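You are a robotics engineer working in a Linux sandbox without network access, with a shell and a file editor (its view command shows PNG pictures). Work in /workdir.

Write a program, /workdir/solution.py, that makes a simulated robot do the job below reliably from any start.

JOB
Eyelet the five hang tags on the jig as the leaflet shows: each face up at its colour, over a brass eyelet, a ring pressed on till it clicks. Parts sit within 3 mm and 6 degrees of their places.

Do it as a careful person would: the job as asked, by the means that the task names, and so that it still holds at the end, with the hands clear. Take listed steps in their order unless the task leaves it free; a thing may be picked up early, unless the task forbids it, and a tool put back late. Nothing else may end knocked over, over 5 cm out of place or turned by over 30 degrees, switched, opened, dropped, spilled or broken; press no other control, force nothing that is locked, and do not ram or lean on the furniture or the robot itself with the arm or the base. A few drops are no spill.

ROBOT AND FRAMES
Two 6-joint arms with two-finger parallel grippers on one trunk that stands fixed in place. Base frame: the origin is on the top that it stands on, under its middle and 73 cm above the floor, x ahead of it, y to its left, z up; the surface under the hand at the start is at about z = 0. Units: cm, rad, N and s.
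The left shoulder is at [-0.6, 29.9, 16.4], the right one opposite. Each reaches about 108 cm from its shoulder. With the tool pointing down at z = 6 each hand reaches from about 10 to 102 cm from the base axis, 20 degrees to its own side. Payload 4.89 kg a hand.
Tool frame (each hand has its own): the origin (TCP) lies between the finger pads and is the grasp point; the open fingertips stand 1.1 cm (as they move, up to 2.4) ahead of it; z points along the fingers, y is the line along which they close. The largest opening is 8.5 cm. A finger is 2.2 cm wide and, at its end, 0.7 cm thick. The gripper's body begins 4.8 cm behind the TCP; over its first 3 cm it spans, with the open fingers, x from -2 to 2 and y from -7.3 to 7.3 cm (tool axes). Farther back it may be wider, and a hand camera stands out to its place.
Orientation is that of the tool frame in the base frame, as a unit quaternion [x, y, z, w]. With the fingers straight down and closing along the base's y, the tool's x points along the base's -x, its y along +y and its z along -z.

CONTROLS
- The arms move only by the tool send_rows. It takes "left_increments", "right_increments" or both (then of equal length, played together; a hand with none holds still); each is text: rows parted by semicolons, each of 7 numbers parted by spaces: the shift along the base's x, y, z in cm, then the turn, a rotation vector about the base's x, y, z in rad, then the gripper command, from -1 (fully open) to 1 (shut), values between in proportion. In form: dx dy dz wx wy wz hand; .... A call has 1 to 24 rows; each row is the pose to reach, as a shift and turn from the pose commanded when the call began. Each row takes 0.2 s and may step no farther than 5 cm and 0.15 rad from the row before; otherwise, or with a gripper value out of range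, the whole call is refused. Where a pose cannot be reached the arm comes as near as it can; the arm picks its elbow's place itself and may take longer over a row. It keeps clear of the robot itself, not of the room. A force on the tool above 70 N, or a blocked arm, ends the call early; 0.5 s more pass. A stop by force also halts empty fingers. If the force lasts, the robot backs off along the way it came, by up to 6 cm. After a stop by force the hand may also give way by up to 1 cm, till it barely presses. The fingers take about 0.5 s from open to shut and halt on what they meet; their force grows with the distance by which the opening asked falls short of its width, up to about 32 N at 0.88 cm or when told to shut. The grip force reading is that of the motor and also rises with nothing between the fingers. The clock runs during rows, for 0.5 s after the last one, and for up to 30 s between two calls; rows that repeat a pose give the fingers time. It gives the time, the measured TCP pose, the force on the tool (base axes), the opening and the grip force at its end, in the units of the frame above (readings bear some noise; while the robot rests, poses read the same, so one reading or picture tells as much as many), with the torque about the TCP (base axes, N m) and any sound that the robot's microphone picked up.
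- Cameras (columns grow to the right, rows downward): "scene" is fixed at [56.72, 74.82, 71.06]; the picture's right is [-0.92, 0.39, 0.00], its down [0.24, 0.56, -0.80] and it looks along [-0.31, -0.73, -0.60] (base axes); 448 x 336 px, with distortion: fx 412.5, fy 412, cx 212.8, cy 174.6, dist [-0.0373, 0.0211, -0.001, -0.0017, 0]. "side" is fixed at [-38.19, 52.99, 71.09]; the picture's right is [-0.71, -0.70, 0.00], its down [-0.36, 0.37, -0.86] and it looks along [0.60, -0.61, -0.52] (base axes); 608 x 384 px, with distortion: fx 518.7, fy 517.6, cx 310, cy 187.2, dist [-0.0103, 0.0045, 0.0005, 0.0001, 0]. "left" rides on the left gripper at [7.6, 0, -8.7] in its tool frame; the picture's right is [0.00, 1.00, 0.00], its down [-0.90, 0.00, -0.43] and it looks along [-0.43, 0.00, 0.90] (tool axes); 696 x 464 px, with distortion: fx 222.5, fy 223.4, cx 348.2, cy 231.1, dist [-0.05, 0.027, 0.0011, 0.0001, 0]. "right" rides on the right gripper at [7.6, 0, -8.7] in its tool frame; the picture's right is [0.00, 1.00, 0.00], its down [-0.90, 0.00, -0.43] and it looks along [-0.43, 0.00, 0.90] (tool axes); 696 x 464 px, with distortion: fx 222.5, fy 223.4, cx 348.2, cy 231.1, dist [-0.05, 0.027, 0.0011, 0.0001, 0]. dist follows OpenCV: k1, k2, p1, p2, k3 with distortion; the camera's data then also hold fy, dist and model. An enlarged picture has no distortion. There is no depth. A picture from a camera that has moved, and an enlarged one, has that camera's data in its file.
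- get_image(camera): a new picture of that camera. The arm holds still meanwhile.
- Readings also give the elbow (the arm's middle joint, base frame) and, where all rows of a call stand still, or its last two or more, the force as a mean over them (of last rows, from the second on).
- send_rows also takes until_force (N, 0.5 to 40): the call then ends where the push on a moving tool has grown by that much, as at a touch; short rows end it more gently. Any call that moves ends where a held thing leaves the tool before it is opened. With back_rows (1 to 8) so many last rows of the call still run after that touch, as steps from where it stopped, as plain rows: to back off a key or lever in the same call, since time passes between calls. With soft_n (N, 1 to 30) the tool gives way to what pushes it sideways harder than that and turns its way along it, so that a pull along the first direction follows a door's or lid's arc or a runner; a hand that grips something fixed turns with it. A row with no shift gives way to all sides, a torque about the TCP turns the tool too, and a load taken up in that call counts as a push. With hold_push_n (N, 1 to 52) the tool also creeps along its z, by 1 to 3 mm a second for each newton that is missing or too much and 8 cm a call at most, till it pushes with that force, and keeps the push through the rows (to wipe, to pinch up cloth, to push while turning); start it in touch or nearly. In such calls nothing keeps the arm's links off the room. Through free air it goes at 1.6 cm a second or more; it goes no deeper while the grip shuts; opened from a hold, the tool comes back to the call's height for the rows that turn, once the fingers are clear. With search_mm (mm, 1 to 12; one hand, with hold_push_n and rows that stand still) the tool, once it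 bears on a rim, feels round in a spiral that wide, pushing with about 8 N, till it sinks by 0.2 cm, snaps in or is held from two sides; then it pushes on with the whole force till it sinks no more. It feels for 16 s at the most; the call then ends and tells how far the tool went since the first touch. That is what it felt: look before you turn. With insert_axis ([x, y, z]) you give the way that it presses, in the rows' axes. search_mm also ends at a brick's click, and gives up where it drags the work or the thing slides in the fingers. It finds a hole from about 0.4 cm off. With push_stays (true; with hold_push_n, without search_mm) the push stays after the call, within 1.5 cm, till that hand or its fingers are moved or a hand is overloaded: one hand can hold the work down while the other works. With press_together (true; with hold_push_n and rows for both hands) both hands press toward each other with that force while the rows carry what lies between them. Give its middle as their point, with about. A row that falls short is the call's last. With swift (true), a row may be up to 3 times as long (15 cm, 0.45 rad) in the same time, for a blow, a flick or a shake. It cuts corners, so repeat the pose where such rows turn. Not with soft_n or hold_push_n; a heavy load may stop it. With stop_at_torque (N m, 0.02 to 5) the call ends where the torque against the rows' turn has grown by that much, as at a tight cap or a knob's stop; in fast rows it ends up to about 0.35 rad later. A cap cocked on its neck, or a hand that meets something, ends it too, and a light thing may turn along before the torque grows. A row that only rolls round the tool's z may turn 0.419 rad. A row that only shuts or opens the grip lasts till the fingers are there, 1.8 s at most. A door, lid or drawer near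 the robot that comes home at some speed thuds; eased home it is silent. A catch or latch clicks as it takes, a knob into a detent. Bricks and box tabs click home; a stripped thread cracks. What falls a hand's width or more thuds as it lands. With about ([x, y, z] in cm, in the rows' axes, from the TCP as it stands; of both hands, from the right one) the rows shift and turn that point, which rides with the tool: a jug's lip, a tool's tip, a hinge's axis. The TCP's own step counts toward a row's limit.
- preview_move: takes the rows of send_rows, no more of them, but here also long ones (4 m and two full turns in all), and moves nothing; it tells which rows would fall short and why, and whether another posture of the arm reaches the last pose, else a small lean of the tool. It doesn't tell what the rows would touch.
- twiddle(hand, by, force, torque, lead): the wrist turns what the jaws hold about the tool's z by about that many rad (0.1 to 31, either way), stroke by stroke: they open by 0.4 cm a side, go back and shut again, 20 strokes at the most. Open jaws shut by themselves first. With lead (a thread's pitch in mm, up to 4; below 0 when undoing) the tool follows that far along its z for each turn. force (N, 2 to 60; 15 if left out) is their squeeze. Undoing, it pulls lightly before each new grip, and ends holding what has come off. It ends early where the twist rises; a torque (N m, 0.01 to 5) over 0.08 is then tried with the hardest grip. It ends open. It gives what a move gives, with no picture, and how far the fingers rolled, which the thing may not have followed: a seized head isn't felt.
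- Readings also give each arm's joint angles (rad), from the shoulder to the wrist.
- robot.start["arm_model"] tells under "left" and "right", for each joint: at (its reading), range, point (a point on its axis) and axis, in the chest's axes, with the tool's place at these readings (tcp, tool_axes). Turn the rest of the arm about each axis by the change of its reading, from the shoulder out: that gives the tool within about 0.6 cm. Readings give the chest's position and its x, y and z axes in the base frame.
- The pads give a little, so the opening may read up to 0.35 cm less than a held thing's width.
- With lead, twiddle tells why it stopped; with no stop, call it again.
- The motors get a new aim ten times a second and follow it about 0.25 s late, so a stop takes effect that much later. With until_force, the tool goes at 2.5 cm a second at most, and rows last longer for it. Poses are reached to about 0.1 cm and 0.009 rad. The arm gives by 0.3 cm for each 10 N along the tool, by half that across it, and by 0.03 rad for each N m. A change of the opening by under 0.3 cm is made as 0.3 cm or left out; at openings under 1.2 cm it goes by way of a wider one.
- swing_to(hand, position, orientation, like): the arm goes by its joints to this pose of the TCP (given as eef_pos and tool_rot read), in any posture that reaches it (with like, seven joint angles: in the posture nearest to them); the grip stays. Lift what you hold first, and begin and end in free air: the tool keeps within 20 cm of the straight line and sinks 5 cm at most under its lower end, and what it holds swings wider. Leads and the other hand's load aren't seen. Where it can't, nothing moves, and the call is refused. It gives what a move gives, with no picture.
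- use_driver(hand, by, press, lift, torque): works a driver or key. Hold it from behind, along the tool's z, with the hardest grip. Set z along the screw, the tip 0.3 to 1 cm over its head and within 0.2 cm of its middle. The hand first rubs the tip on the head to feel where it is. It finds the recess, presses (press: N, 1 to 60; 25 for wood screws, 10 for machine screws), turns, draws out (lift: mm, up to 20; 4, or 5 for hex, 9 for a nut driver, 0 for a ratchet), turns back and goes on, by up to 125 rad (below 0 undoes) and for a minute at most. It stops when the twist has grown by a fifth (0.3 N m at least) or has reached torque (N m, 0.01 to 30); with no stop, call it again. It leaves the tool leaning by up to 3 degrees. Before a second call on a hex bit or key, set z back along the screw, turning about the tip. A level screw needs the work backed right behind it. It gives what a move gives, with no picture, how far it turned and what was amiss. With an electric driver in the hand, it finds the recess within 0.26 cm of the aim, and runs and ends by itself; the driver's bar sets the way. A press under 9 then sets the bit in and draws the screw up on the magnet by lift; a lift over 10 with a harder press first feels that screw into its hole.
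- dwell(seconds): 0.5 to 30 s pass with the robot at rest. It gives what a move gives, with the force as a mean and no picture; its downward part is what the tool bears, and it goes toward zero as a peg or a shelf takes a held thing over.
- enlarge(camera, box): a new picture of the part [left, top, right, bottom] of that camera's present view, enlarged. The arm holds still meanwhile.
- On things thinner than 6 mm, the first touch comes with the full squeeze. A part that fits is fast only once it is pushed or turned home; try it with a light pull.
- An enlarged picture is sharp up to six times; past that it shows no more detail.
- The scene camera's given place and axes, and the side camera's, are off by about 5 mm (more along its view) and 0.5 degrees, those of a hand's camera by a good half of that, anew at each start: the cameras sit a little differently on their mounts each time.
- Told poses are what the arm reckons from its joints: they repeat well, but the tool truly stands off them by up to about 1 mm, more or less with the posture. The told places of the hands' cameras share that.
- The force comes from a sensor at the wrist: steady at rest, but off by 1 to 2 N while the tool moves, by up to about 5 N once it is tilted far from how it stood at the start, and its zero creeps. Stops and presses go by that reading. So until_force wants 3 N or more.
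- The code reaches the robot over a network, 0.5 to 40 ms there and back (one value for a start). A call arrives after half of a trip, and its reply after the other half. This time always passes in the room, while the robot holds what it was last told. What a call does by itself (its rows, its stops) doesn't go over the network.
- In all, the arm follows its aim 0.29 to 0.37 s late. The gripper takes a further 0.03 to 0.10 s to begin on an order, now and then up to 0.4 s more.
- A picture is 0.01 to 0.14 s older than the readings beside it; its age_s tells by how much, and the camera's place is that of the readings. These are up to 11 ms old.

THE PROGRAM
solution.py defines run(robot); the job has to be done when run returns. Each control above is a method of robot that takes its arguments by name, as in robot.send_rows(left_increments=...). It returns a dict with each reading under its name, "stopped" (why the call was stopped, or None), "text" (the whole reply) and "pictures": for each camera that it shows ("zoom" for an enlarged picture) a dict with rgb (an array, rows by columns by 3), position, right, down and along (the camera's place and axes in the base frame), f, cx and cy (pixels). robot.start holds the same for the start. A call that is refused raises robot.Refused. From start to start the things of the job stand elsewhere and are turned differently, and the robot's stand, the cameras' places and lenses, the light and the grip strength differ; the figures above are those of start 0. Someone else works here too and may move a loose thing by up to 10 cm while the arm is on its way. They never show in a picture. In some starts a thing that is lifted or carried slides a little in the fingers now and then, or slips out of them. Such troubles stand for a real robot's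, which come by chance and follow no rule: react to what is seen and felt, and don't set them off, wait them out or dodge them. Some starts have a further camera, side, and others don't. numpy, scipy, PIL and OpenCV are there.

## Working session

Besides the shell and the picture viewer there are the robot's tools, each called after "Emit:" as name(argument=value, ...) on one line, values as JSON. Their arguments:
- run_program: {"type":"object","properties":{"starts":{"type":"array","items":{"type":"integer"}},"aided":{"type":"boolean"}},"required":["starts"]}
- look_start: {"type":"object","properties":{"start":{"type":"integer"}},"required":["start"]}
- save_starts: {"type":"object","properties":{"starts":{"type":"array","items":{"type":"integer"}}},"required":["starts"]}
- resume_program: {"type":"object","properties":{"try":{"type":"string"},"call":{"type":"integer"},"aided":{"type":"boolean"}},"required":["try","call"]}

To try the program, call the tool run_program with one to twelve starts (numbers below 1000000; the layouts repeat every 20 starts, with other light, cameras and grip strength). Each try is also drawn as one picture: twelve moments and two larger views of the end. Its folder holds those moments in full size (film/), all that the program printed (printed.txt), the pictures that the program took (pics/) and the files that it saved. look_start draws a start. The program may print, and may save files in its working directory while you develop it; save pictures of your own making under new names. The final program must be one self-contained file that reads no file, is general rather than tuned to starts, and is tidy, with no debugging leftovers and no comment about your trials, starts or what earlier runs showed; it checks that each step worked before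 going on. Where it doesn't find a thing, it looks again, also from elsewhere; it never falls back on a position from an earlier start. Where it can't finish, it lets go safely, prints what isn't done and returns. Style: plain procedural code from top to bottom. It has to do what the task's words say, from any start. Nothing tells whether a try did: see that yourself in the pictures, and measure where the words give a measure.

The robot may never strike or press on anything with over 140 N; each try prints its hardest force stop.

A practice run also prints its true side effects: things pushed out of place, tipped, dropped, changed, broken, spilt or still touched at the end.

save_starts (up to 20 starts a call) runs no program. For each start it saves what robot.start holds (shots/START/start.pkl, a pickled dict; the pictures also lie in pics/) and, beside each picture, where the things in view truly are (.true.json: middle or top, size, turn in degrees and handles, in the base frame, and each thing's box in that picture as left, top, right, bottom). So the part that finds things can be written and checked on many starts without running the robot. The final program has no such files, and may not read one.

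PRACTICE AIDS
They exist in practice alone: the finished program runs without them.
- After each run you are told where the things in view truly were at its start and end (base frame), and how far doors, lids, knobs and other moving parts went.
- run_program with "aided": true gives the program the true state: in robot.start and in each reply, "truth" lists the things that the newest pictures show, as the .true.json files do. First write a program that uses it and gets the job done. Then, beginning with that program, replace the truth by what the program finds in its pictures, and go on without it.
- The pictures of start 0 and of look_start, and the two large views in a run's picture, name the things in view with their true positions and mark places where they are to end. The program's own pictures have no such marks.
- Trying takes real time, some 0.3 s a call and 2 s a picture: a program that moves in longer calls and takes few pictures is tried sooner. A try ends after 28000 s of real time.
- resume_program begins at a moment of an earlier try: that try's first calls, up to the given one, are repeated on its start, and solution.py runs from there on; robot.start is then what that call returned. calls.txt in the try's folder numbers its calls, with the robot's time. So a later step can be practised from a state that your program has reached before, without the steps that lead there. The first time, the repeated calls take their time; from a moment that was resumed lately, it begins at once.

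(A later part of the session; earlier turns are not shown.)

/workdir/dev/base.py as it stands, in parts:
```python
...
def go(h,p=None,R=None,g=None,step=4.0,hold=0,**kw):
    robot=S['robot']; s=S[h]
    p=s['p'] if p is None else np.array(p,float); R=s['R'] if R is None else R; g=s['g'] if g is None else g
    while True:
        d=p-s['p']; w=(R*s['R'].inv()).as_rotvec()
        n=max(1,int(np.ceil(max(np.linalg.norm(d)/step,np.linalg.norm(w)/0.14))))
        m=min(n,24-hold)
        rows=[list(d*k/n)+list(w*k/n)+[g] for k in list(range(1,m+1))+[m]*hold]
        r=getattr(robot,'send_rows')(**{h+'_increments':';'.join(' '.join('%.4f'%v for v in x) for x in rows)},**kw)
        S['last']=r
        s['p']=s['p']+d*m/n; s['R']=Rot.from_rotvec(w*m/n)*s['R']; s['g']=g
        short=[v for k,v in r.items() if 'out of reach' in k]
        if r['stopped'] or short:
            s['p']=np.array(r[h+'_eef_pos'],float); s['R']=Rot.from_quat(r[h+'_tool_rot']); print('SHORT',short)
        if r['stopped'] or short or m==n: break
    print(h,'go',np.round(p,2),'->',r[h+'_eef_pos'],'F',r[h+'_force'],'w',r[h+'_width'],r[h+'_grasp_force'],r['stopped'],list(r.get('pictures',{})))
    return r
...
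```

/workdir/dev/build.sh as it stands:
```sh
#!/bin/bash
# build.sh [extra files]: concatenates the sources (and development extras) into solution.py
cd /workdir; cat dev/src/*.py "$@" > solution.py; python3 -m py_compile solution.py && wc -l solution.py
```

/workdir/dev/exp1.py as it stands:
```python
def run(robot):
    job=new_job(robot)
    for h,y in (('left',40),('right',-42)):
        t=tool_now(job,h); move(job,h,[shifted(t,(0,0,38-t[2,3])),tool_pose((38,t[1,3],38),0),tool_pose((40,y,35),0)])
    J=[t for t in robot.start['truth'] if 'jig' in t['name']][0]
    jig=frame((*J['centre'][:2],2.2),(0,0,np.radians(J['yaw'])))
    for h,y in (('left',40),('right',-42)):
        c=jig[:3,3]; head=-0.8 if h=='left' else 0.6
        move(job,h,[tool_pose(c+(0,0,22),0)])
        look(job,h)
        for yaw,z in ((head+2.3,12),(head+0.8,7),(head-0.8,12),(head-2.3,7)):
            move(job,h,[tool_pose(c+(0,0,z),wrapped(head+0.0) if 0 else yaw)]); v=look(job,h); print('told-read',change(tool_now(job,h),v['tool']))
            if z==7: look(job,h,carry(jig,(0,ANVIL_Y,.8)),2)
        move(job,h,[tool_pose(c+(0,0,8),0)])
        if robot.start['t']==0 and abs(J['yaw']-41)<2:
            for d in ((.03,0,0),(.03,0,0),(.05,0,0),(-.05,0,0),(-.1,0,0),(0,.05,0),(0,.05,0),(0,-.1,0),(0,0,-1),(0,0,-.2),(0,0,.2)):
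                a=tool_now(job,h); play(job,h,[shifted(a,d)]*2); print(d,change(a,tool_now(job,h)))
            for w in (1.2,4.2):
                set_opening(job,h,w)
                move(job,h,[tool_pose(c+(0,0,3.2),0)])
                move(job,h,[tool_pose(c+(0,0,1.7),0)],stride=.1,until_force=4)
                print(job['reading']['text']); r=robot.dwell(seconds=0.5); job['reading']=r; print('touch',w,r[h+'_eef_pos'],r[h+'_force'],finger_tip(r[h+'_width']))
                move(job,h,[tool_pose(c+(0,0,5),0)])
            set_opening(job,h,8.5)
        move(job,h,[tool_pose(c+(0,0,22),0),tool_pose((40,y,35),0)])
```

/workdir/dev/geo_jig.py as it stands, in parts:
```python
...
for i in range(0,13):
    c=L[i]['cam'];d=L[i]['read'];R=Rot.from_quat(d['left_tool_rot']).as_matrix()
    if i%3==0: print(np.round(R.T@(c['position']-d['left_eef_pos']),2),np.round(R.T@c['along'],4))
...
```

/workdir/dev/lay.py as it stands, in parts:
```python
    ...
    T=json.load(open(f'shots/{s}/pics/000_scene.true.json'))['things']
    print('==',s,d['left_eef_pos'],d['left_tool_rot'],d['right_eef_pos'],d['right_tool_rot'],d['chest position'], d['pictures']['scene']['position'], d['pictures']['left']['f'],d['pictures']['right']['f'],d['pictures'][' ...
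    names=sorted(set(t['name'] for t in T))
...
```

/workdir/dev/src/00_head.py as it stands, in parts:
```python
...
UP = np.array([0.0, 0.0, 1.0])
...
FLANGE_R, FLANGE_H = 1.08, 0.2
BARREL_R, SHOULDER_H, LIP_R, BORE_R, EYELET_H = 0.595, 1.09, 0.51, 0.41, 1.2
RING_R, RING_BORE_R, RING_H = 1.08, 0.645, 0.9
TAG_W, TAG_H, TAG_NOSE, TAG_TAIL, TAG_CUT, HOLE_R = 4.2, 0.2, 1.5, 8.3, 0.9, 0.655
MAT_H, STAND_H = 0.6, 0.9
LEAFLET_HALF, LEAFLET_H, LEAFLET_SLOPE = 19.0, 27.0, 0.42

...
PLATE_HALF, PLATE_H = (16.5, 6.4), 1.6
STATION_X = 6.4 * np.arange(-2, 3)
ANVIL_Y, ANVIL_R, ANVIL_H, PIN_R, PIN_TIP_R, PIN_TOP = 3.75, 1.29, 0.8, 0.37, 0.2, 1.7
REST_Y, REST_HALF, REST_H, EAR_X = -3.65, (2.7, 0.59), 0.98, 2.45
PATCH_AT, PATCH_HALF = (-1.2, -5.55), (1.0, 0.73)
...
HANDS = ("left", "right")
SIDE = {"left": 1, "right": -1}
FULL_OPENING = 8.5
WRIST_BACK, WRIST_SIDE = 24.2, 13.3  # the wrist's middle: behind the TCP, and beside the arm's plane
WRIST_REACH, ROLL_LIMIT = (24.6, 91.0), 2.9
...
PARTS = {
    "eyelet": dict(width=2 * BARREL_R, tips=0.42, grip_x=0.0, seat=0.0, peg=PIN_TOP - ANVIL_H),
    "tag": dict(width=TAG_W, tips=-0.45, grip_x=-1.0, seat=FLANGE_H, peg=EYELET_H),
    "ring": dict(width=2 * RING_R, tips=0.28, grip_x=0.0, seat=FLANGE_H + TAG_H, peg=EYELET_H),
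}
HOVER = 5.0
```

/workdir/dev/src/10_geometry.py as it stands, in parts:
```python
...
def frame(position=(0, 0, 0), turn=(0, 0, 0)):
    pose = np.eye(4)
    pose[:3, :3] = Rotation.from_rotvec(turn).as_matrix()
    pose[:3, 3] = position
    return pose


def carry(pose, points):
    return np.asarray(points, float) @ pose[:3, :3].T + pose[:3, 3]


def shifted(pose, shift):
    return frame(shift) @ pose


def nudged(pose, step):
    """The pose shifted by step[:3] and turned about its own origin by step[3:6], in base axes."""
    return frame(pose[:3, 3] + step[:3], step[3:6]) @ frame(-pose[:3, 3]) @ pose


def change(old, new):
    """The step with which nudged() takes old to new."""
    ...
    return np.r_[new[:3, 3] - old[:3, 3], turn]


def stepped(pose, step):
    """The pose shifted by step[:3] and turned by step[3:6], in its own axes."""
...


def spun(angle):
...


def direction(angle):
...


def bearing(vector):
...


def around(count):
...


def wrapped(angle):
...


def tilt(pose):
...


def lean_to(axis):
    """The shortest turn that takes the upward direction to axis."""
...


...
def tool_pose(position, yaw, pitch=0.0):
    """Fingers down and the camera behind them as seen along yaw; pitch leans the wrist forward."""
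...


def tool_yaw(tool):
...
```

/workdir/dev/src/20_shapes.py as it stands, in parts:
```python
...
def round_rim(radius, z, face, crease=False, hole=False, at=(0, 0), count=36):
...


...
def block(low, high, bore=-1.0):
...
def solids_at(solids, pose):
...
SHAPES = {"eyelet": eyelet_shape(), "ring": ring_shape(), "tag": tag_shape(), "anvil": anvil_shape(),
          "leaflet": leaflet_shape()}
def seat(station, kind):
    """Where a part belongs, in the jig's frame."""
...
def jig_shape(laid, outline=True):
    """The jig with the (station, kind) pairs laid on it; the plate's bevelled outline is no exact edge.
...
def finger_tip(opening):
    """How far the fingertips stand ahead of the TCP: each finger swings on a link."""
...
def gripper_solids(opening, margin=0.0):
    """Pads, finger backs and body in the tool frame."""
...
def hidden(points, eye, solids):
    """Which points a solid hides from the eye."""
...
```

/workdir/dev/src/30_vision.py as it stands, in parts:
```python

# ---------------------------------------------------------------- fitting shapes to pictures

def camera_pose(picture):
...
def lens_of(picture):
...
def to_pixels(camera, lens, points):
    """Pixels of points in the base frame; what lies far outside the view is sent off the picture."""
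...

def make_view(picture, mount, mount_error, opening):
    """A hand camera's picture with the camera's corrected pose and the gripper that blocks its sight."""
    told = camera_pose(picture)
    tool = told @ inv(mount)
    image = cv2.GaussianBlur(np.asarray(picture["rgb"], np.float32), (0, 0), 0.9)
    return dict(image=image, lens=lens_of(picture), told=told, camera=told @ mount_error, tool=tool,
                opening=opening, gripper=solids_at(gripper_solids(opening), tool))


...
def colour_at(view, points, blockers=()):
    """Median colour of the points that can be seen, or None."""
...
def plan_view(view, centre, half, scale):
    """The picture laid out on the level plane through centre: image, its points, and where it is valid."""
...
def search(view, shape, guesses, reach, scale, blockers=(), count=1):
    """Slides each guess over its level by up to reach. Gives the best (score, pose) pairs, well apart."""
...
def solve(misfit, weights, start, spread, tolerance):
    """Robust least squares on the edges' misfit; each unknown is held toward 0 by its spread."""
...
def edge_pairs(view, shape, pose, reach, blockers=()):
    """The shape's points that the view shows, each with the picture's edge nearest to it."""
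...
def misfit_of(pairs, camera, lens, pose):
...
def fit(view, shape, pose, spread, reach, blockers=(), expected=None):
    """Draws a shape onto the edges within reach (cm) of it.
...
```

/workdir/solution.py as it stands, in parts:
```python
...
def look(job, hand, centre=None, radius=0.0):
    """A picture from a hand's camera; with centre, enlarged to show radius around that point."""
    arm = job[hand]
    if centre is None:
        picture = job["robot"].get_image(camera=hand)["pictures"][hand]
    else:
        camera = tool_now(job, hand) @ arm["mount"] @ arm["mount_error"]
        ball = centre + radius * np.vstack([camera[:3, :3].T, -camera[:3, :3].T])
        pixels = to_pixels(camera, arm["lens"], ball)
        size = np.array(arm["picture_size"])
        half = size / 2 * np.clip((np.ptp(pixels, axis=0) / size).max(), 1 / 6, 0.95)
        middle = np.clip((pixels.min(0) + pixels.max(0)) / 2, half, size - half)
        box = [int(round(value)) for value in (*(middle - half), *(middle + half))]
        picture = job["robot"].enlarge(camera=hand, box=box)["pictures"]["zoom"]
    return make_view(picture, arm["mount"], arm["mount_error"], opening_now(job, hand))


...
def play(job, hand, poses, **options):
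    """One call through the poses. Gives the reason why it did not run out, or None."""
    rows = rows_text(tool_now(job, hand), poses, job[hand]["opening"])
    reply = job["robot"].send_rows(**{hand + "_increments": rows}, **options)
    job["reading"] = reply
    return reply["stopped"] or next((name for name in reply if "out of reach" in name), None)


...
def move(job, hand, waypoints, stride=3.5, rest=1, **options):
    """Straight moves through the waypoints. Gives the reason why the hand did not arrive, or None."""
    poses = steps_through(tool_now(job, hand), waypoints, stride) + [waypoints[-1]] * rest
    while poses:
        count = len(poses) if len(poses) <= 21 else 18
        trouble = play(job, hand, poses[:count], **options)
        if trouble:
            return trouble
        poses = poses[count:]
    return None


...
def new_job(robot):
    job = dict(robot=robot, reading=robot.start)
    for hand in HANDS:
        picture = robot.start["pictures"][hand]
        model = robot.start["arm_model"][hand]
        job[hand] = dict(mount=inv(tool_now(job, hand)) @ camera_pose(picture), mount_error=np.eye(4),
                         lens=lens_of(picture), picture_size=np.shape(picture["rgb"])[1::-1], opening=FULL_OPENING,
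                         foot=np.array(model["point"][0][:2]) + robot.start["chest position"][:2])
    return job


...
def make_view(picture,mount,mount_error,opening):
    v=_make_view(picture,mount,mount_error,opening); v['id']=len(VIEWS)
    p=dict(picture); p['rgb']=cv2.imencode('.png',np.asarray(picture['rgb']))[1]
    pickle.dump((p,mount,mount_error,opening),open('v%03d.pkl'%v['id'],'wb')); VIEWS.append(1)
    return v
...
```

View /workdir/dev/m.png

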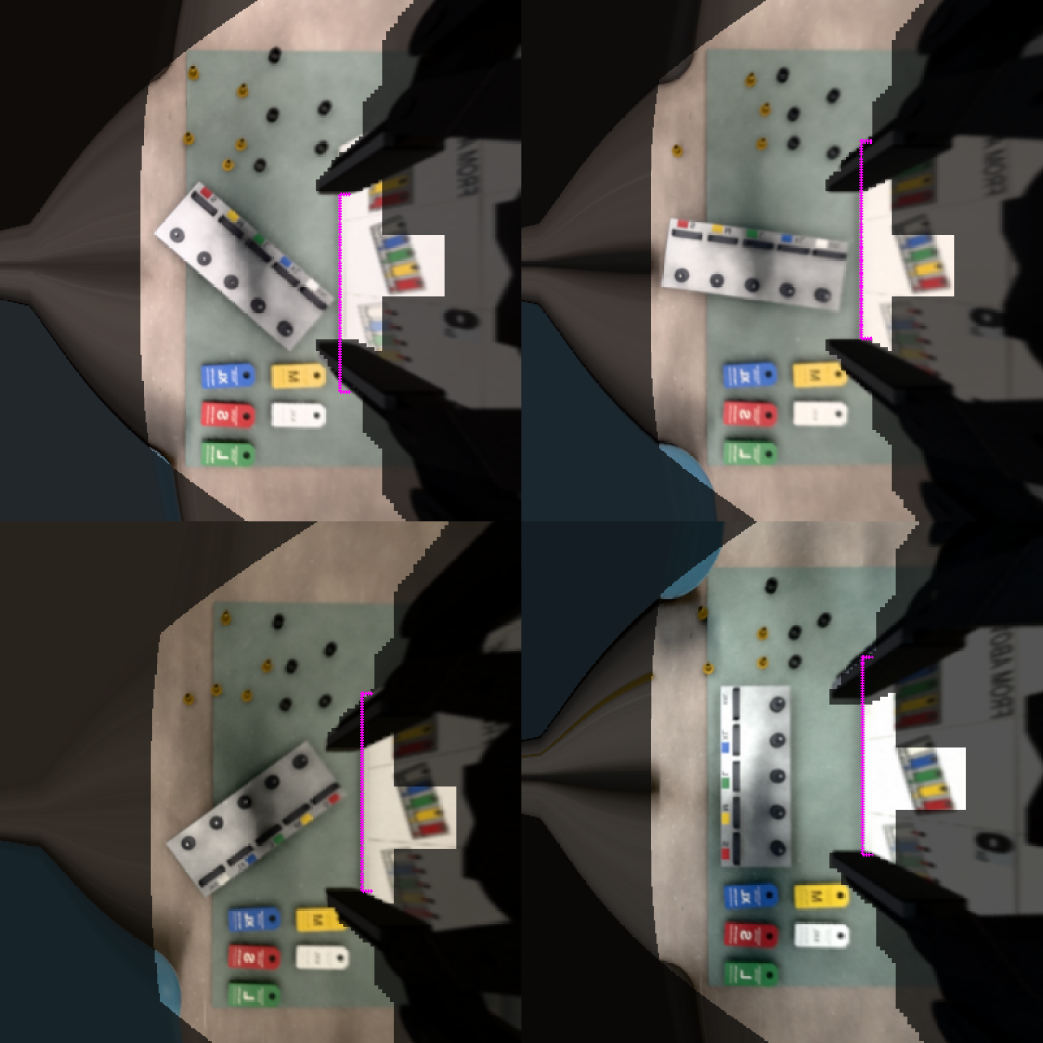

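```bash
cd /workdir; sed -i 's/LEAFLET_HALF, LEAFLET_H, LEAFLET_SLOPE = 19.0/LEAFLET_HALF, LEAFLET_H, LEAFLET_SLOPE = 21.0/' dev/src/00_head.py
cat > dev/src/40_motion.py <<'EOF'


# ---------------------------------------------------------------- the robot: readings, pictures, moves

def read_tool(reading, hand):
    return frame(reading[hand + "_eef_pos"], Rotation.from_quat(reading[hand + "_tool_rot"]).as_rotvec())


def tool_now(job, hand):
    return read_tool(job["reading"], hand)


def opening_now(job, hand):
    return job["reading"][hand + "_width"]


def new_job(robot):
    job = dict(robot=robot, reading=robot.start, jig=None, leaflet=None, loose=[], laid=set(), pressed=set())
    for hand in HANDS:
        picture, tool = robot.start["pictures"][hand], read_tool(robot.start, hand)
        foot = np.add(robot.start["arm_model"][hand]["point"][0], robot.start["chest position"]) * (1, 1, 0)
        job[hand] = dict(mount=inv(tool) @ camera_pose(picture), mount_error=np.eye(4), lens=lens_of(picture),
                         picture_size=np.array(np.shape(picture["rgb"])[1::-1]), foot=foot, aim=tool,
                         opening=FULL_OPENING, held=None, parked=False)
    return job


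def camera_at(job, hand, tool):
    return tool @ job[hand]["mount"] @ job[hand]["mount_error"]


def look(job, hand, kind=None, pose=None, margin=0.0):
    """A picture from a hand's camera; with kind and pose, enlarged to that thing and a margin round it."""
    arm = job[hand]
    if kind is None:
        picture = job["robot"].get_image(camera=hand)["pictures"][hand]
    else:
        camera, size = camera_at(job, hand, tool_now(job, hand)), arm["picture_size"]
        pixels = to_pixels(camera, arm["lens"], carry(pose, SHAPES[kind]["rims"][:, :3]))
        border = margin * arm["lens"][0] / max(5.0, (pose[:3, 3] - camera[:3, 3]) @ camera[:3, 2])
        half = size / 2 * np.clip(((np.ptp(pixels, axis=0) + 2 * border) / size).max(), 1 / 6, 0.95)
        middle = np.clip((pixels.min(0) + pixels.max(0)) / 2, half, size - half)
        box = [int(round(value)) for value in (*(middle - half), *(middle + half))]
        picture = job["robot"].enlarge(camera=hand, box=box)["pictures"]["zoom"]
    return make_view(picture, arm["mount"], arm["mount_error"], opening_now(job, hand))


def rows_for(job, hand, poses):
    arm = job[hand]
    grip = np.clip(1 - 2 * arm["opening"] / FULL_OPENING, -1, 1)
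    rows = [" ".join("%.4f" % value for value in (*change(arm["aim"], pose), grip)) for pose in poses]
    return {hand + "_increments": ";".join(rows)}


def play(job, hand, poses, **options):
    """One call through the poses. Gives the reason why it did not run out, or None."""
    arm = job[hand]
    reply = job["reading"] = job["robot"].send_rows(**rows_for(job, hand, poses), **options)
    trouble = reply["stopped"] or next((name for name in reply if "out of reach" in name), None)
    # Rows count from the commanded pose, which the readings follow only to within a joint's step.
    error = change(poses[-1], tool_now(job, hand))
    steady = not trouble and np.linalg.norm(error[:3]) < 0.2
    arm["aim"] = nudged(poses[-1], error * (0.35 if steady else 1.0))
    arm["parked"] = False
    return trouble


def steps_through(start, waypoints, stride):
    poses = []
    for goal in waypoints:
        step = change(start, goal)
        count = max(1, int(np.ceil(max(np.linalg.norm(step[:3]) / stride, np.linalg.norm(step[3:]) / 0.14))))
        poses += [nudged(start, step * (index + 1) / count) for index in range(count)]
        start = goal
    return poses


def move(job, hand, waypoints, stride=3.5, **options):
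    """Straight moves through the waypoints. Gives the reason why the hand did not arrive, or None."""
    poses = steps_through(job[hand]["aim"], waypoints, stride) + [waypoints[-1]]
    while poses:
        count = len(poses) if len(poses) <= 21 else 18
        trouble = play(job, hand, poses[:count], **options)
        if trouble:
            return trouble
        poses = poses[count:]
    return None


def set_opening(job, hand, opening):
    job[hand]["opening"] = opening
    play(job, hand, [job[hand]["aim"]] * 3)
    return opening_now(job, hand)


def rise(job, hand, height):
    return move(job, hand, [shifted(job[hand]["aim"], height * UP)], stride=1.5)


def lower(job, hand, goal, axis, slow, force=4.0):
    """Comes down along axis to goal, the last slow cm gently, and stops at a touch. Gives how far it is short."""
    above = shifted(goal, slow * axis)
    if (tool_now(job, hand)[:3, 3] - above[:3, 3]) @ axis < 0.1 or not move(job, hand, [above], 1.0, until_force=6.0):
        move(job, hand, [goal], stride=0.15, until_force=force)
    return (tool_now(job, hand)[:3, 3] - goal[:3, 3]) @ axis
EOF
cat > dev/src/50_plan.py <<'EOF'


# ---------------------------------------------------------------- planning grips and routes

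def hand_boxes(opening):
    """Lower and upper corners of boxes round the fingers, the body and the camera, in the tool frame."""
    solids = gripper_solids(opening) + [block((-4, -4.5, -20), (4, 4.5, -8)), block((2, -4.5, -13), (10, 4.5, -6.8))]
    return np.array([solid[1] for solid in solids]), np.array([solid[2] for solid in solids])


def clearance(tool, boxes, points):
    local = carry(inv(tool), points[np.linalg.norm(points - tool[:3, 3], axis=1) < 24])[:, None]
    gaps = np.maximum(np.maximum(boxes[0] - local, local - boxes[1]), 0)
    return np.sqrt((gaps ** 2).sum(2).min(initial=9.0))


def lowest(tool, boxes):
    return tool[2, 3] + np.minimum(boxes[0] * tool[2, :3], boxes[1] * tool[2, :3]).sum(1).min()


def fixed_points(job):
    """Points on the leaflet and on the robot's own post and feet."""
    points = [job[hand]["foot"] + 7.5 * direction(a) + z * UP for hand in HANDS for a in around(24) for z in (1, 4, 7)]
    points += [2.5 * direction(a) + z * UP for a in around(8) for z in range(1, 40, 2)]
    if job["leaflet"] is not None:
        face = [(z * LEAFLET_SLOPE, y, z) for z in np.arange(0, LEAFLET_H, 1.5)
                for y in np.linspace(-LEAFLET_HALF - 0.5, LEAFLET_HALF + 0.5, 25)]
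        points += list(carry(job["leaflet"], face))
    return np.array(points)


def obstacle_points(job, skip=None):
    """Points on all that the hand has to keep clear of."""
    clouds = [fixed_points(job)]
    clouds += [carry(part["pose"], SHAPES[part["kind"]]["rims"][::2, :3]) for part in job["loose"] if part is not skip]
    if job["jig"] is not None:
        tops = [(x + dx, y, PIN_TOP) for x in STATION_X for dx, y in ((0, ANVIL_Y), (EAR_X, REST_Y), (-EAR_X, REST_Y))]
        clouds += [carry(job["jig"], jig_shape(job["laid"])["rims"][:, :3]), carry(job["jig"], tops)]
    return np.vstack(clouds)


def heading(hand, wrist_bearing, wrist_reach):
    return wrist_bearing + SIDE[hand] * np.arcsin(WRIST_SIDE / max(wrist_reach, WRIST_SIDE))


def stance(job, hand, tool):
    """A tool pose in the arm's terms: the wrist's bearing and reach, the height, the roll, and the lean."""
    wrist = carry(tool, (0, 0, -WRIST_BACK)) - job[hand]["foot"]
    lean = lean_to(-tool[:3, 2])
    yaw, reach = tool_yaw(frame(turn=-lean) @ tool), np.hypot(*wrist[:2])
    roll = wrapped(yaw - heading(hand, bearing(wrist), reach))
    return np.array([bearing(wrist), reach, tool[2, 3], roll, *carry(spun(-yaw), lean)[:2]])


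def tool_in(job, hand, held_stance):
    wrist_bearing, reach, height, roll, *lean = held_stance
    tool = spun(roll + heading(hand, wrist_bearing, reach)) @ frame(turn=(*lean, 0)) @ tool_pose((0, 0, 0), 0)
    tool[:3, 3] = job[hand]["foot"] + reach * direction(wrist_bearing) + WRIST_BACK * tool[:3, 2]
    tool[2, 3] = height
    return tool


def within_reach(job, hand, tool):
    _, reach, _, roll, *_ = stance(job, hand, tool)
    return WRIST_REACH[0] < reach < WRIST_REACH[1] and abs(roll) < ROLL_LIMIT


def routes(job, hand, start, goal):
    """Ways from start to goal that sweep round the arm's foot and never roll through the wrist's stop."""
    hub = stance(job, hand, tool_pose((30, 14 * SIDE[hand], 0), 0))[:2]
    for height, by_hub in ((TRAVEL_Z, False), (TRAVEL_Z, True), (22.0, False), (22.0, True)):
        first, last = stance(job, hand, start), stance(job, hand, goal)
        first[2], last[2] = max(first[2], height), max(last[2], height)
        if not by_hub and height == TRAVEL_Z and np.linalg.norm(change(start, goal) / (2, 2, 9, .3, .3, .3)) < 1:
            yield [goal]
        stops = [first, *[np.r_[hub, end[2:]] for end in (first, last) if by_hub], last]
        poses = [tool_in(job, hand, first)]
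        for a, b in zip(stops, stops[1:]):
            shares = np.linspace(0, 1, 41)
            fine = [tool_in(job, hand, a + share * (b - a)) for share in shares]
            steps = [np.linalg.norm(change(p, q) / (3.4, 3.4, 3.4, .135, .135, .135)) for p, q in zip(fine, fine[1:])]
            done = np.r_[0, np.cumsum(steps)]
            marks = np.interp(np.linspace(0, done[-1], int(done[-1]) + 2)[1:], done, shares)
            poses += [tool_in(job, hand, a + share * (b - a)) for share in marks]
        yield poses + [goal]


def passable(job, hand, poses):
    """Whether the robot itself finds every pose in reach."""
    chosen = [poses[int(index)] for index in np.unique(np.linspace(0, len(poses) - 1, 24).round())]
    try:
        return "every row is in reach" in job["robot"].preview_move(**rows_for(job, hand, chosen))["text"]
    except job["robot"].Refused:
        return False


def clear_routes(job, hand, start, goal, load=None):
    """The routes on which the hand and its load keep clear of the leaflet and the robot's post and feet."""
    points, boxes = fixed_points(job), hand_boxes(job[hand]["opening"])
    if load is not None:
        body = carry(load["grip"], SHAPES[load["kind"]]["rims"][:, :3])
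        boxes = np.vstack([boxes[0], body.min(0)]), np.vstack([boxes[1], body.max(0)])
    needed = min(1.0, 0.8 * clearance(start, boxes, points), 0.8 * clearance(goal, boxes, points))
    for poses in routes(job, hand, start, goal):
        if all(clearance(pose, boxes, points) >= needed for pose in poses):
            yield poses


def route_to(job, hand, goal, then=()):
    """A route to goal from which the poses in then can be reached too, or None."""
    if not all(within_reach(job, hand, pose) for pose in (goal, *then)):
        return None
    for poses in clear_routes(job, hand, job[hand]["aim"], goal, job[hand]["held"]):
        if passable(job, hand, poses + list(then)):
            return poses
    return None


def park(job, hand):
    """Takes a hand up and out to its own side."""
    if not job[hand]["parked"]:
        poses = route_to(job, hand, tool_pose((38, 44 * SIDE[hand], 35), 0))
        job[hand]["parked"] = poses is not None and not move(job, hand, poses)


def other(hand):
    return HANDS[1 - HANDS.index(hand)]


def go_to(job, hand, goal):
    """Parks the other hand and takes this one to goal. Gives whether it arrived."""
    park(job, other(hand))
    poses = route_to(job, hand, goal)
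    return poses is not None and not move(job, hand, poses)


def grip_on(kind, yaw, pitch):
    """The tool's pose in a part's frame. A leaning hand grips near the lower corner of its pads."""
    part = PARTS[kind]
    corner = min(0.7, 2 * abs(pitch))
    height = part["tips"] + (PAD_HALF - corner) * abs(np.sin(pitch))
    pad = (-np.sign(pitch) * corner, 0, finger_tip(part["width"]))
    return tool_pose((part["grip_x"], 0, height), yaw, pitch) @ inv(frame(pad))


def approach_opening(kind):
    return PARTS[kind]["width"] + 1.0


def hover_over(tool):
    return shifted(tool, HOVER * UP)


def awkwardness(job, hand, tool, boxes, points):
    """What speaks against a pose: little room round the hand, or a wrist near its stop. Infinite if it won't do."""
    if not (within_reach(job, hand, tool) and within_reach(job, hand, hover_over(tool))):
        return np.inf
    room = clearance(tool, boxes, points)
    return np.inf if room < 0.12 else 0.25 / min(room, 1.2) + 0.05 * stance(job, hand, tool)[3] ** 2


def set_downs(job, hand, kind, in_hand, target, points):
    """Tool poses that bring a part, held at in_hand, to target: (awkwardness, pose), the best first."""
    boxes = hand_boxes(approach_opening(kind) - 0.3)
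    tools = [target @ spun(angle) @ inv(in_hand) for angle in around(1 if kind == "tag" else 16)]
    rated = [(awkwardness(job, hand, tool, boxes, points), tool) for tool in tools]
    return sorted((pair for pair in rated if pair[0] < np.inf), key=lambda pair: pair[0])


def points_round_seat(job, target):
    """The obstacles for a hand at a seat; what lies right under the fingers there is allowed for by the grip."""
    points = obstacle_points(job)
    local = carry(inv(target), points)
    return points[(np.abs(local[:, 1]) > 3.0) | (np.abs(local[:, 0] + 1.0) > 3.5)]


def plan_grip(job, part, target):
    """A hand, a route and a tool pose with which the part can be taken and then brought to target, or None."""
    kind, pose = part["kind"], part["pose"]
    boxes, points = hand_boxes(approach_opening(kind)), obstacle_points(job, skip=part)
    seat_points = points_round_seat(job, target)
    ground = carry(pose, SHAPES[kind]["rims"][:, :3])[:, 2].min() + min(0.1, PARTS[kind]["tips"] - 0.4)
    near_hand = "left" if pose[1, 3] > 0 else "right"
    options = []
    for hand in HANDS:
        for pitch in (0, 0.15, -0.15, 0.3, -0.3, 0.45, -0.45, 0.6, -0.6):
            for yaw in around(2 if kind == "tag" else 16):
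                grip = grip_on(kind, yaw, pitch)
                tool = pose @ grip
                cost = awkwardness(job, hand, tool, boxes, points) if lowest(tool, boxes) > ground else np.inf
                cost += 2.5 * abs(pitch) + 0.5 * np.linalg.norm(lean_to(-tool[:3, 2])) + 1.5 * (hand != near_hand)
                cost += sum(3.0 for failed in part["failed"] if np.linalg.norm(change(failed, tool)[3:]) < 0.6)
                if cost < np.inf:
                    options.append((cost, hand, grip))
    options.sort(key=lambda option: option[0])
    tries = dict.fromkeys(HANDS, 0)
    for _, hand, grip in options:
        tool = pose @ grip
        ends = set_downs(job, hand, kind, inv(grip), target, seat_points) if tries[hand] < 14 else []
        if not ends:
            continue
        tries[hand] += 1
        park(job, other(hand))
        poses = route_to(job, hand, hover_over(tool), [tool])
        load = dict(kind=kind, grip=inv(grip))
        onward = (way + [end] for _, end in ends[:3]
                  for way in clear_routes(job, hand, hover_over(tool), hover_over(end), load))
        if poses is not None and any(passable(job, hand, poses + way) for way in onward):
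            return hand, poses, tool
    return None
EOF
sed -i 's/^HOVER = 5.0/HOVER, TRAVEL_Z = 5.0, 9.5/; s/^FULL_OPENING = 8.5/FULL_OPENING, PAD_HALF = 8.5, 1.1/' dev/src/00_head.py
cat > dev/src/60_find.py <<'EOF'


# ---------------------------------------------------------------- finding things

def load_solids(job, hand, view):
    held = job[hand]["held"]
    return [] if held is None else solids_at(SHAPES[held["kind"]]["solids"], view["tool"] @ held["grip"])


def jig_in(job, hand, view, guess, reach, turn):
    """The jig's pose in a view, within reach (cm) and turn (rad) of the guess, or None."""
    shape, exact, blockers = jig_shape(job["laid"]), jig_shape(job["laid"], False), load_solids(job, hand, view)
    guesses = [guess @ spun(angle) for angle in 0.035 * np.arange(-int(turn / 0.035), int(turn / 0.035) + 1)]
    starts = [guess] + [pose for _, pose in search(view, shape, guesses, reach, 3, blockers, count=3)]
    score, pose = max((fit(view, shape, start, JIG_SPREAD, 0.7, blockers) for start in starts), key=lambda pair: pair[0])
    note("jig", view, score, pose)
    return fit(view, exact, pose, JIG_SPREAD, 0.2, blockers)[1] if score > 0.55 else None


def find_jig(job, hand):
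    """Looks for the jig from above, from one place after another."""
    for x, y, yaw in ((27, 0, 0), (27, -6, np.pi / 2), (27, 6, -np.pi / 2), (34, 0, 0)):
        if go_to(job, hand, tool_pose((x, y, 25), yaw)):
            pose = jig_in(job, hand, look(job, hand), frame((27, 0, MAT_H + PLATE_H)), 22, np.pi)
            if pose is not None:
                job["jig"] = pose
                return True
    return False


def find_leaflet(job, hand):
    if go_to(job, hand, tool_pose((42, 0, 30), 0)):
        view = look(job, hand)
        guesses = [frame((48, 0, MAT_H), (0, 0, angle)) for angle in np.linspace(-0.4, 0.4, 41)]
        score, pose = search(view, SHAPES["leaflet"], guesses, 14, 3)[0]
        note("leaflet", view, score, pose)
        job["leaflet"] = pose if score > 0.45 else None
    return job["leaflet"] is not None


def feel_plate(job, hand):
    """The height of the plate's middle as the fingertips feel it, or None."""
    job[hand]["opening"] = 1.2
    on_plate = job["jig"] @ frame((0, -0.3, finger_tip(1.2)))
    yaw = tool_yaw(tool_now(job, hand))
    goal = tool_pose(on_plate[:3, 3] - 1.2 * UP, yaw)
    if not go_to(job, hand, shifted(goal, 4.5 * UP)):
        return None
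    short = lower(job, hand, goal, UP, 2.4)
    height = tool_now(job, hand)[2, 3] - finger_tip(opening_now(job, hand))
    rise(job, hand, 5)
    return height if short > 0.15 else None


def calibrate(job, hand):
    """Finds how a camera truly sits on its hand: the jig must look the same from four sides, at the height felt."""
    arm, shape = job[hand], jig_shape(job["laid"], False)
    arm["opening"] = FULL_OPENING
    middle = job["jig"][:3, 3]
    ahead = heading(hand, bearing(middle - arm["foot"]), np.linalg.norm((middle - arm["foot"])[:2]))
    sightings = []
    for roll, height in ((2.3, 12), (0.8, 7), (-0.8, 12), (-2.3, 7)):
        if go_to(job, hand, tool_pose(middle + height * UP, ahead + SIDE[hand] * roll)):
            view = look(job, hand)
            pose = jig_in(job, hand, view, job["jig"], 2, 0.05)
            if pose is not None:
                sightings.append((view, pose, edge_pairs(view, shape, pose, 2)))
    height = feel_plate(job, hand) if len(sightings) >= 3 else None
    if height is None:
        return False
    jig = shifted(job["jig"], (height - middle[2]) * UP)

    def misfit(trial):
        return np.concatenate([misfit_of(pairs, stepped(view["told"], trial[:6]), view["lens"], stepped(jig, trial[6:]))
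                               for view, _, pairs in sightings])

    weights, unknowns = np.concatenate([pairs[3] for _, _, pairs in sightings]), np.zeros(12)
    for tolerance in (20, 3, 1):
        unknowns = solve(misfit, weights, unknowns, np.array((.3, .3, .5, .01, .01, .01, 2, 2, .01, .05, .05, .1)), tolerance)
    note("calibration", None, np.median(np.abs(misfit(unknowns))), unknowns, height)
    if np.median(np.abs(misfit(unknowns))) > 0.8:
        return False
    arm["mount_error"], job["jig"] = stepped(np.eye(4), unknowns[:6]), stepped(jig, unknowns[6:])
    arm["patches"] = patch_colours([(view, pose) for view, pose, _ in sightings])
    return arm["patches"] is not None


def grid(x, y, half_x, half_y, z):
    return np.array([(x + dx, y + dy, z) for dx in np.linspace(-half_x, half_x, 7) for dy in np.linspace(-half_y, half_y, 5)])


def tint(colour):
    """Where a colour lies on the colour wheel; near 0 for white and grey."""
    red, green, blue = np.log(np.asarray(colour) + 15)
    return np.array([red - (green + blue) / 2, (green - blue) * np.sqrt(0.75)])


def patch_colours(sightings):
    """The tint of each station's colour patch, or None."""
    tints = []
    for x in STATION_X:
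        points = grid(x + PATCH_AT[0], PATCH_AT[1], 0.6, 0.4, 0.02)
        colours = [colour_at(view, carry(pose, points), solids_at(jig_shape(())["solids"], pose)) for view, pose in sightings]
        seen = [tint(colour) for colour in colours if colour is not None]
        if not seen:
            return None
        tints.append(np.median(seen, axis=0))
    return np.array(tints)


def station_for(job, hand, colour):
    """The station whose patch is most like a tag's colour."""
    patches = job[hand]["patches"]
    tints = np.vstack([patches, tint(colour)]) - patches[np.linalg.norm(patches, axis=1).argmin()]
    tints /= np.linalg.norm(tints, axis=1, keepdims=True) + 0.15
    note("tints", None, np.linalg.norm(tints[:-1] - tints[-1], axis=1), colour)
    return int(np.linalg.norm(tints[:-1] - tints[-1], axis=1).argmin())


def resting(kind, place, lean, angle):
    """A round part over place that leans about the level axis at angle, its lowest point on the level of place."""
    shape = SHAPES[kind]
    pose = frame(turn=lean * direction(angle)) @ frame((0, 0, -shape["level"]))
    return shifted(pose, place - carry(pose, shape["rims"][:, :3])[:, 2].min() * UP)


def foot_of(part):
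    """The point on the ground under a part's middle."""
    shape = SHAPES[part["kind"]]
    middle = carry(part["pose"], (0, 0, shape["level"]))
    return np.r_[middle[:2], carry(part["pose"], shape["rims"][:, :3])[:, 2].min()]


def kind_by_colour(view, kind, pose):
    """Whether the outline at pose is filled with brass, with black, or with neither."""
    body = np.vstack([round_rim(radius, z, 1)[:, :3] for radius, z in FILLINGS[kind]])
    inside = colour_at(view, carry(pose, body), solids_at(SHAPES[kind]["solids"], pose))
    if inside is None:
        return None
    redness, yellowness = tint(inside)
    note("colour", None, kind, inside, tint(inside))
    if redness > 0.2 and yellowness > 0.3:
        return "eyelet"
    return "ring" if np.hypot(redness, yellowness) < 0.35 else None


def round_part_in(view, kind, place, reach):
    """A round part near place, upright, leaning or lying: its pose, or None."""
    shape, best = SHAPES[kind], (0.0, None)
    for lean, count, handicap in ((0, 1, 0.0), (0.45, 8, 0.02), (LYING[kind], 24, 0.08)):
        if best[0] < 0.75:
            guess = search(view, shape, [resting(kind, place, lean, angle) for angle in around(count)], reach, 14)[0][1]
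            score, pose = fit(view, shape, guess, (0.4, 0.4, 0.4, 0.2, 0.2, 1e-3), 0.17)
            best = max(best, (score - handicap, pose), key=lambda pair: pair[0])
    score, pose = best
    if score > 0.3 and tilt(pose) < 0.07:
        score, pose = fit(view, shape, frame(pose[:3, 3]), (0.4, 0.4, 0.4, 1e-3, 1e-3, 1e-3), 0.06)
    note(kind, view, score, pose)
    return pose if score > 0.4 and kind_by_colour(view, kind, pose) == kind else None


def tag_in(view, guess, reach):
    """A tag near the guess, pointing either way: its pose, or None."""
    shape, about_middle = SHAPES["tag"], frame(((TAG_NOSE - TAG_TAIL) / 2, 0, 0))
    fits = []
    for turn in (0, np.pi):
        guesses = [guess @ about_middle @ spun(turn + angle) @ inv(about_middle) for angle in np.linspace(-0.12, 0.12, 9)]
        start = search(view, shape, guesses, reach, 8)[0][1]
        fits.append(fit(view, shape, start, (0.4, 0.4, 0.5, 0.02, 0.02, 0.05), 0.3))
    score, pose = max(fits, key=lambda pair: pair[0])
    note("tag", view, score, pose, [pair[0] for pair in fits])
    return pose if score > 0.6 else None


def look_closely(job, hand, kind, guess, reach):
    """An enlarged look at a loose part near the guess. Gives the part, or None."""
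    view = look(job, hand, kind, guess, reach + 0.3)
    part = dict(kind=kind, pose=guess, station=None, failed=[])
    part["pose"] = tag_in(view, guess, reach) if kind == "tag" else round_part_in(view, kind, foot_of(part), reach)
    if part["pose"] is None:
        return None
    if kind == "tag":
        colour = colour_at(view, carry(part["pose"], grid(-3.5, 0, 4.2, 1.8, TAG_H)))
        if colour is None:
            return None
        part["station"] = station_for(job, hand, colour)
    return part


def spots(view, kind, level):
    """Where a wide view shows something small that is brass or black, as the kind is: (strength, point) pairs."""
    scale = 4
    centre = np.r_[(view["camera"][:2, 3] + view["tool"][:2, 3]) / 2, level]
    image, points, valid = plan_view(view, centre, 42 * scale, scale)
    tone = np.log(np.maximum(image, 0) + 12)
    sign = (tone[..., :2].mean(2) - tone[..., 2] if kind == "eyelet" else -tone.mean(2)).astype(np.float32)
    wide = cv2.getStructuringElement(cv2.MORPH_ELLIPSE, (4 * scale + 1,) * 2)
    small = cv2.GaussianBlur(cv2.morphologyEx(sign, cv2.MORPH_TOPHAT, wide), (0, 0), 0.6 * scale)
    peaks = (small == cv2.dilate(small, wide)) & (cv2.erode(valid.astype(np.uint8), wide) > 0) & (small > 0.15)
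    return list(zip(small[peaks], points[peaks]))


def known_solids(job):
    solids = solids_at(jig_shape(job["laid"])["solids"], job["jig"])
    for part in job["loose"]:
        solids += solids_at(SHAPES[part["kind"]]["solids"], part["pose"])
    return solids + solids_at([block((0, -LEAFLET_HALF - 1, -1), (20, LEAFLET_HALF + 1, 3))], job["leaflet"])


def suspects(job, view, kind):
    """Poses at which a wide view may show a loose part of this kind, the likeliest first."""
    shape, eye, rated = SHAPES[kind], view["camera"][:3, 3], []
    if kind == "tag":
        guesses = [frame((*eye[:2], MAT_H + STAND_H), (0, 0, angle)) for angle in around(72)]
        for _, guess in search(view, shape, guesses, 26, 3, count=14):
            rated.append(fit(view, shape, guess, (0.5, 0.5, 0.3, 0.01, 0.01, 0.1), 0.6))
    else:
        for strength, point in spots(view, kind, MAT_H + 0.3):
            score, pose = search(view, shape, [frame(point - 0.4 * UP)], 0.8, 7)[0]
            rated.append((score * min(1.0, strength / 0.3) * 1.5, pose))
    note("suspects", view, kind, [(round(score, 2), pose[:3, 3]) for score, pose in rated])
    solids = known_solids(job)
    return [pose for score, pose in sorted(rated, key=lambda pair: -pair[0])
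            if score > 0.45 and not hidden(middle_of(kind, pose)[None], eye, solids)[0]]


def middle_of(kind, pose):
    return carry(pose, ((TAG_NOSE - TAG_TAIL) / 2 if kind == "tag" else 0, 0, SHAPES[kind]["level"]))


def known_near(job, kind, pose, distance):
    return [part for part in job["loose"]
            if np.linalg.norm((middle_of(part["kind"], part["pose"]) - middle_of(kind, pose))[:2]) < distance]


def missing(job, kind):
    """How many parts of a kind are neither on the jig nor known to lie somewhere."""
    return len(STATION_X) - sum(kind == laid for _, laid in job["laid"]) - sum(kind == part["kind"] for part in job["loose"])


def survey(job, kinds, near=None):
    """Looks over the table, from one place after another, till all parts of these kinds are accounted for."""
    outlooks = OUTLOOKS if near is None else [(*near[:2], 0.0)] + sorted(OUTLOOKS, key=lambda at: np.hypot(*(at[:2] - near[:2])))
    for x, y, yaw in outlooks:
        wanted = [kind for kind in kinds if missing(job, kind) > 0]
        hand = "left" if y > 0 else "right"
        job[hand]["opening"] = FULL_OPENING
        if wanted and go_to(job, hand, tool_pose((x, y, 22), yaw)):
            view = look(job, hand)
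            for kind in wanted:
                for guess in suspects(job, view, kind)[:8]:
                    if missing(job, kind) > 0 and not known_near(job, kind, guess, 2.0):
                        part = look_closely(job, hand, kind, guess, 1.0)
                        if part is not None and not known_near(job, kind, part["pose"], 1.5):
                            job["loose"].append(part)
EOF
cat >> dev/src/00_head.py <<'EOF'

# How far a round part leans when it lies on its side, and circles on it that show its colour.
LYING = {"eyelet": 2.07, "ring": np.pi / 2}
FILLINGS = {"eyelet": ((0.85, FLANGE_H + 0.01), (BARREL_R + 0.01, 0.7), (0.75, -0.01)),
            "ring": ((0.86, RING_H + 0.01), (RING_R + 0.01, 0.45))}
JIG_SPREAD = (1.0, 1.0, 1.0, 0.02, 0.02, 0.1)

# Places (x, y, yaw) from which the hands look over the table.
OUTLOOKS = [(36, 28, 0.0), (34, -27, 0.0), (22, -20, -1.4), (30, -52, -1.2), (22, 20, 1.4), (30, 52, 1.2),
            (34, -3, 0.0), (22, -3, 2.0), (48, -40, 0.0), (48, 40, 0.0), (22, -66, -2.4), (22, 66, 2.4)]
EOF
cat > dev/src/70_steps.py <<'EOF'


# ---------------------------------------------------------------- taking and laying parts

def forget(job, part):
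    job["loose"] = [each for each in job["loose"] if each is not part]


def holding(job, hand):
    held = job[hand]["held"]
    return held is not None and abs(opening_now(job, hand) - PARTS[held["kind"]]["width"] + 0.1) < 0.35


def let_go(job, hand):
    held, job[hand]["held"] = job[hand]["held"], None
    set_opening(job, hand, approach_opening(held["kind"]) - 0.25)


def take(job, part, target):
    """Picks a loose part up, so held that it can be brought to target. Gives the hand, or None."""
    kind = part["kind"]
    plan = plan_grip(job, part, target)
    if plan is None:
        part["failed"].append(part["pose"])
        return None
    hand, poses, tool = plan
    job[hand]["opening"] = approach_opening(kind) + 1.0
    if move(job, hand, poses):
        part["failed"].append(tool)
        return None
    seen = look_closely(job, hand, kind, part["pose"], 1.0)
    if seen is None or seen["station"] != part["station"]:
        forget(job, part)
        return None
    was, part["pose"] = part["pose"], seen["pose"]
    if kind != "tag":
        part["pose"] = frame(part["pose"][:3, 3], lean_to(part["pose"][:3, 2]) - lean_to(was[:3, 2])) @ frame(-was[:3, 3]) @ was
    if np.linalg.norm(change(was, part["pose"]) / (0.7, 0.7, 2, 0.15, 0.15, 0.15)) > 1:
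        return None
    tool = part["pose"] @ inv(was) @ tool
    job[hand]["opening"] = approach_opening(kind)
    if move(job, hand, [shifted(tool, 3 * UP)]) or lower(job, hand, tool, UP, 1.5) > 0.35:
        part["failed"].append(tool)
        rise(job, hand, HOVER)
        return None
    job[hand]["held"] = dict(part, grip=inv(tool_now(job, hand)) @ part["pose"])
    job[hand]["held"]["grip"][1, 3] = 0
    set_opening(job, hand, PARTS[kind]["width"] - 0.9)
    forget(job, part)
    if not holding(job, hand):
        let_go(job, hand)
    rise(job, hand, HOVER)
    return hand if holding(job, hand) else None


def see_grip(job, hand):
    """Measures how the held part lies between the pads. Gives whether it is seen there."""
    held = job[hand]["held"]
    kind, grip = held["kind"], held["grip"]
    if kind != "tag":
        grip = grip @ spun(bearing(grip[1, :3]) - np.pi / 2)
    view = look(job, hand, kind, tool_now(job, hand) @ grip, 0.7)
    expected, shape = view["tool"] @ grip, SHAPES[kind]
    pivot = frame((PARTS[kind]["grip_x"], 0, shape["level"]))
    guesses = [expected @ pivot @ frame(turn=(0, pitch, 0)) @ inv(pivot) for pitch in np.linspace(-0.3, 0.3, 7)]
    starts = [expected, search(view, shape, guesses, 0.8, 20)[0][1]]
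    fits = [fit(view, shape, start, (0.2, 0.1, 0.15, 0.02, 0.1, 0.02), 0.12, expected=expected) for start in starts]
    score, pose = max(fits, key=lambda pair: pair[0])
    note("grip " + kind, view, score, pose, change(np.eye(4), inv(expected) @ pose), [pair[0] for pair in fits])
    if score > 0.35:
        held["grip"] = inv(view["tool"]) @ pose
    return score > 0.35


def laid_solids(job, station, kinds):
    return [solid for kind in kinds if (station, kind) in job["laid"]
            for solid in solids_at(SHAPES[kind]["solids"], job["jig"] @ seat(station, kind))]


def see_seat(job, hand, station, kind):
    """Where a part is to go, measured on the pin or the eyelet that it goes over; None if that isn't seen."""
    view = look(job, hand)
    jig = jig_in(job, hand, view, job["jig"], 11, 0.04)
    if jig is None:
        return None
    job["jig"] = jig
    peg = "anvil" if kind == "eyelet" else "eyelet"
    expected = jig @ seat(station, peg)
    view = look(job, hand, peg, expected, 0.8)
    blockers = load_solids(job, hand, view) + laid_solids(job, station, ["tag"])
    guess = search(view, SHAPES[peg], [expected], 0.4, 30, blockers)[0][1]
    score, pose = fit(view, SHAPES[peg], guess, (0.2, 0.2, 0.06, 0.003, 0.003, 1e-3), 0.08, blockers, expected)
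    note("seat " + peg, view, score, pose, change(expected, pose))
    return shifted(jig @ seat(station, kind), pose[:3, 3] - expected[:3, 3]) if score > 0.4 else None


def viewpoint(job, hand, tool, target):
    """A pose near the hover from which the camera sees past the held part to its seat."""
    if job[hand]["held"]["kind"] != "tag":
        return hover_over(tool)
    forward = direction(tool_yaw(tool))
    aside = target[:3, 1] * np.sign((job["jig"][:3, 3] + 0.1 * target[:3, 1] - target[:3, 3]) @ target[:3, 1])
    return shifted(hover_over(tool), 5.5 * aside + 3.0 * forward * (forward @ target[:3, 0] > 0))


def bring(job, hand, station):
    """Carries the held part to where its seat can be seen. Gives whether it got there."""
    held = job[hand]["held"]
    target = job["jig"] @ seat(station, held["kind"])
    for _, tool in set_downs(job, hand, held["kind"], held["grip"], target, points_round_seat(job, target))[:8]:
        for stop in (viewpoint(job, hand, tool, target), hover_over(tool)):
            poses = route_to(job, hand, stop, [hover_over(tool), tool])
            if poses is not None:
                return not move(job, hand, poses)
    return False


def thread(job, hand, target):
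    """Lowers the held part over its peg. Gives whether it is far enough down to be let go."""
    held = job[hand]["held"]
    part, axis = PARTS[held["kind"]], target[:3, 2]
    depth = part["peg"] - part["seat"]
    now = tool_now(job, hand) @ held["grip"]
    if held["kind"] != "tag":
        target = target @ spun(bearing(target[:3, :3].T @ now[:3, 0]))
    goal = target @ inv(held["grip"])
    if move(job, hand, [hover_over(goal), shifted(goal, (depth + 1.2) * axis)], stride=2.0):
        return False
    short = lower(job, hand, shifted(goal, -0.15 * axis), axis, depth + 0.55) - 0.15
    note("thread", None, held["kind"], short, change(goal, tool_now(job, hand)))
    return short < depth - 0.35
EOF
cat > dev/dbg.py <<'EOF'


# ---- development hooks
import pickle
np.set_printoptions(precision=3,suppress=True,linewidth=220)
LOG=open('log.txt','w',buffering=1)
VIEWS=[]
def short(x):
    if isinstance(x,np.ndarray) and x.shape==(4,4): return '<%s %s>'%(np.round(x[:3,3],2),np.round(Rotation.from_matrix(x[:3,:3]).as_rotvec(),3))
    if isinstance(x,float): return '%.3f'%x
    if isinstance(x,(list,tuple)): return '['+' '.join(short(y) for y in x)+']'
    return str(x)
NOTES=open('notes.pkl','wb')
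def note(what,view,*a):
    print(what,'' if view is None else 'v%03d'%view['id'],*[short(x) for x in a],file=LOG)
    pickle.dump((what,None if view is None else view['id'],a),NOTES); NOTES.flush()
_make_view=make_view
def make_view(picture,mount,mount_error,opening):
    v=_make_view(picture,mount,mount_error,opening); v['id']=len(VIEWS)
    p=dict(picture); p['rgb']=cv2.imencode('.png',np.asarray(picture['rgb']))[1]
    pickle.dump((p,mount,mount_error,opening),open('v%03d.pkl'%v['id'],'wb')); VIEWS.append(1)
    return v
CALLS=[0]
class Counted:
    def __init__(s,r): s.r=r; s.start=r.start; s.Refused=r.Refused
    def __getattr__(s,n):
        f=getattr(s.r,n)
        def g(**k):
            CALLS[0]+=1
            return f(**k)
        return g
_new_job=new_job
def new_job(robot): return _new_job(Counted(robot))
_play=play
def play(job,hand,poses,**o):
    t=_play(job,hand,poses,**o); r=job['reading']
    extra={k:v for k,v in r.items() if not any(s in k for s in ('eef_pos','tool_rot','_force','mean force','_ft_','_width','joint','_elbow','chest','truth','pictures','text','stopped')) and k!='t'}
    print('   c%d t%.1f %s n%d'%(CALLS[0],r['t'],hand[0],len(poses)),np.round(poses[-1][:3,3],2),'err',np.round(change(poses[-1],tool_now(job,hand))[:3],2),'F',r[hand+'_force'],'w',r[hand+'_width'],r[hand+'_grasp_force'],o or '',(t or '')[:90],extra or '',file=LOG)
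    return t
_passable=passable
def passable(job,hand,poses):
    ok=_passable(job,hand,poses)
    if not ok: print('      preview no',hand,short(poses[-1]),file=LOG)
    return ok
EOF
cat > dev/exp2.py <<'EOF'


def run(robot):
    job=new_job(robot)
    for hand in HANDS:
        t=tool_now(job,hand); move(job,hand,[shifted(t,(0,0,38-t[2,3])),tool_pose((38,t[1,3],38),0)])
    print(find_leaflet(job,'left'),find_jig(job,'left'),calibrate(job,'left'),calibrate(job,'right'))
    survey(job,list(PARTS))
    for p in job['loose']: print(p['kind'],short(p['pose']),p['station'])
    pickle.dump({k:v for k,v in job.items() if k not in('robot','reading')},open('job0.pkl','wb'))
    for kind in PARTS:
        for station in (0,2):
            ps=[p for p in job['loose'] if p['kind']==kind and p['station'] in (None,station)]
            hand=take(job,ps[0],job['jig']@seat(station,kind))
            if hand is None: print('no take',kind,station); return
            if not bring(job,hand,station): print('no bring'); return
            g=see_grip(job,hand); target=see_seat(job,hand,station,kind)
            if target is None: print('no seat'); return
            ok=thread(job,hand,target); print(kind,station,g,ok)
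            if not ok: return
            if kind=='ring':
                for f in (15,30,50):
                    play(job,hand,[job[hand]['aim']]*8,hold_push_n=f); print(job['reading']['text'][-600:],file=LOG)
            let_go(job,hand); rise(job,hand,HOVER); job['laid'].add((station,kind))
            look(job,hand,kind,target,1.0)
EOF
bash dev/build.sh dev/dbg.py dev/exp2.py
```

```text
1252 solution.py
```

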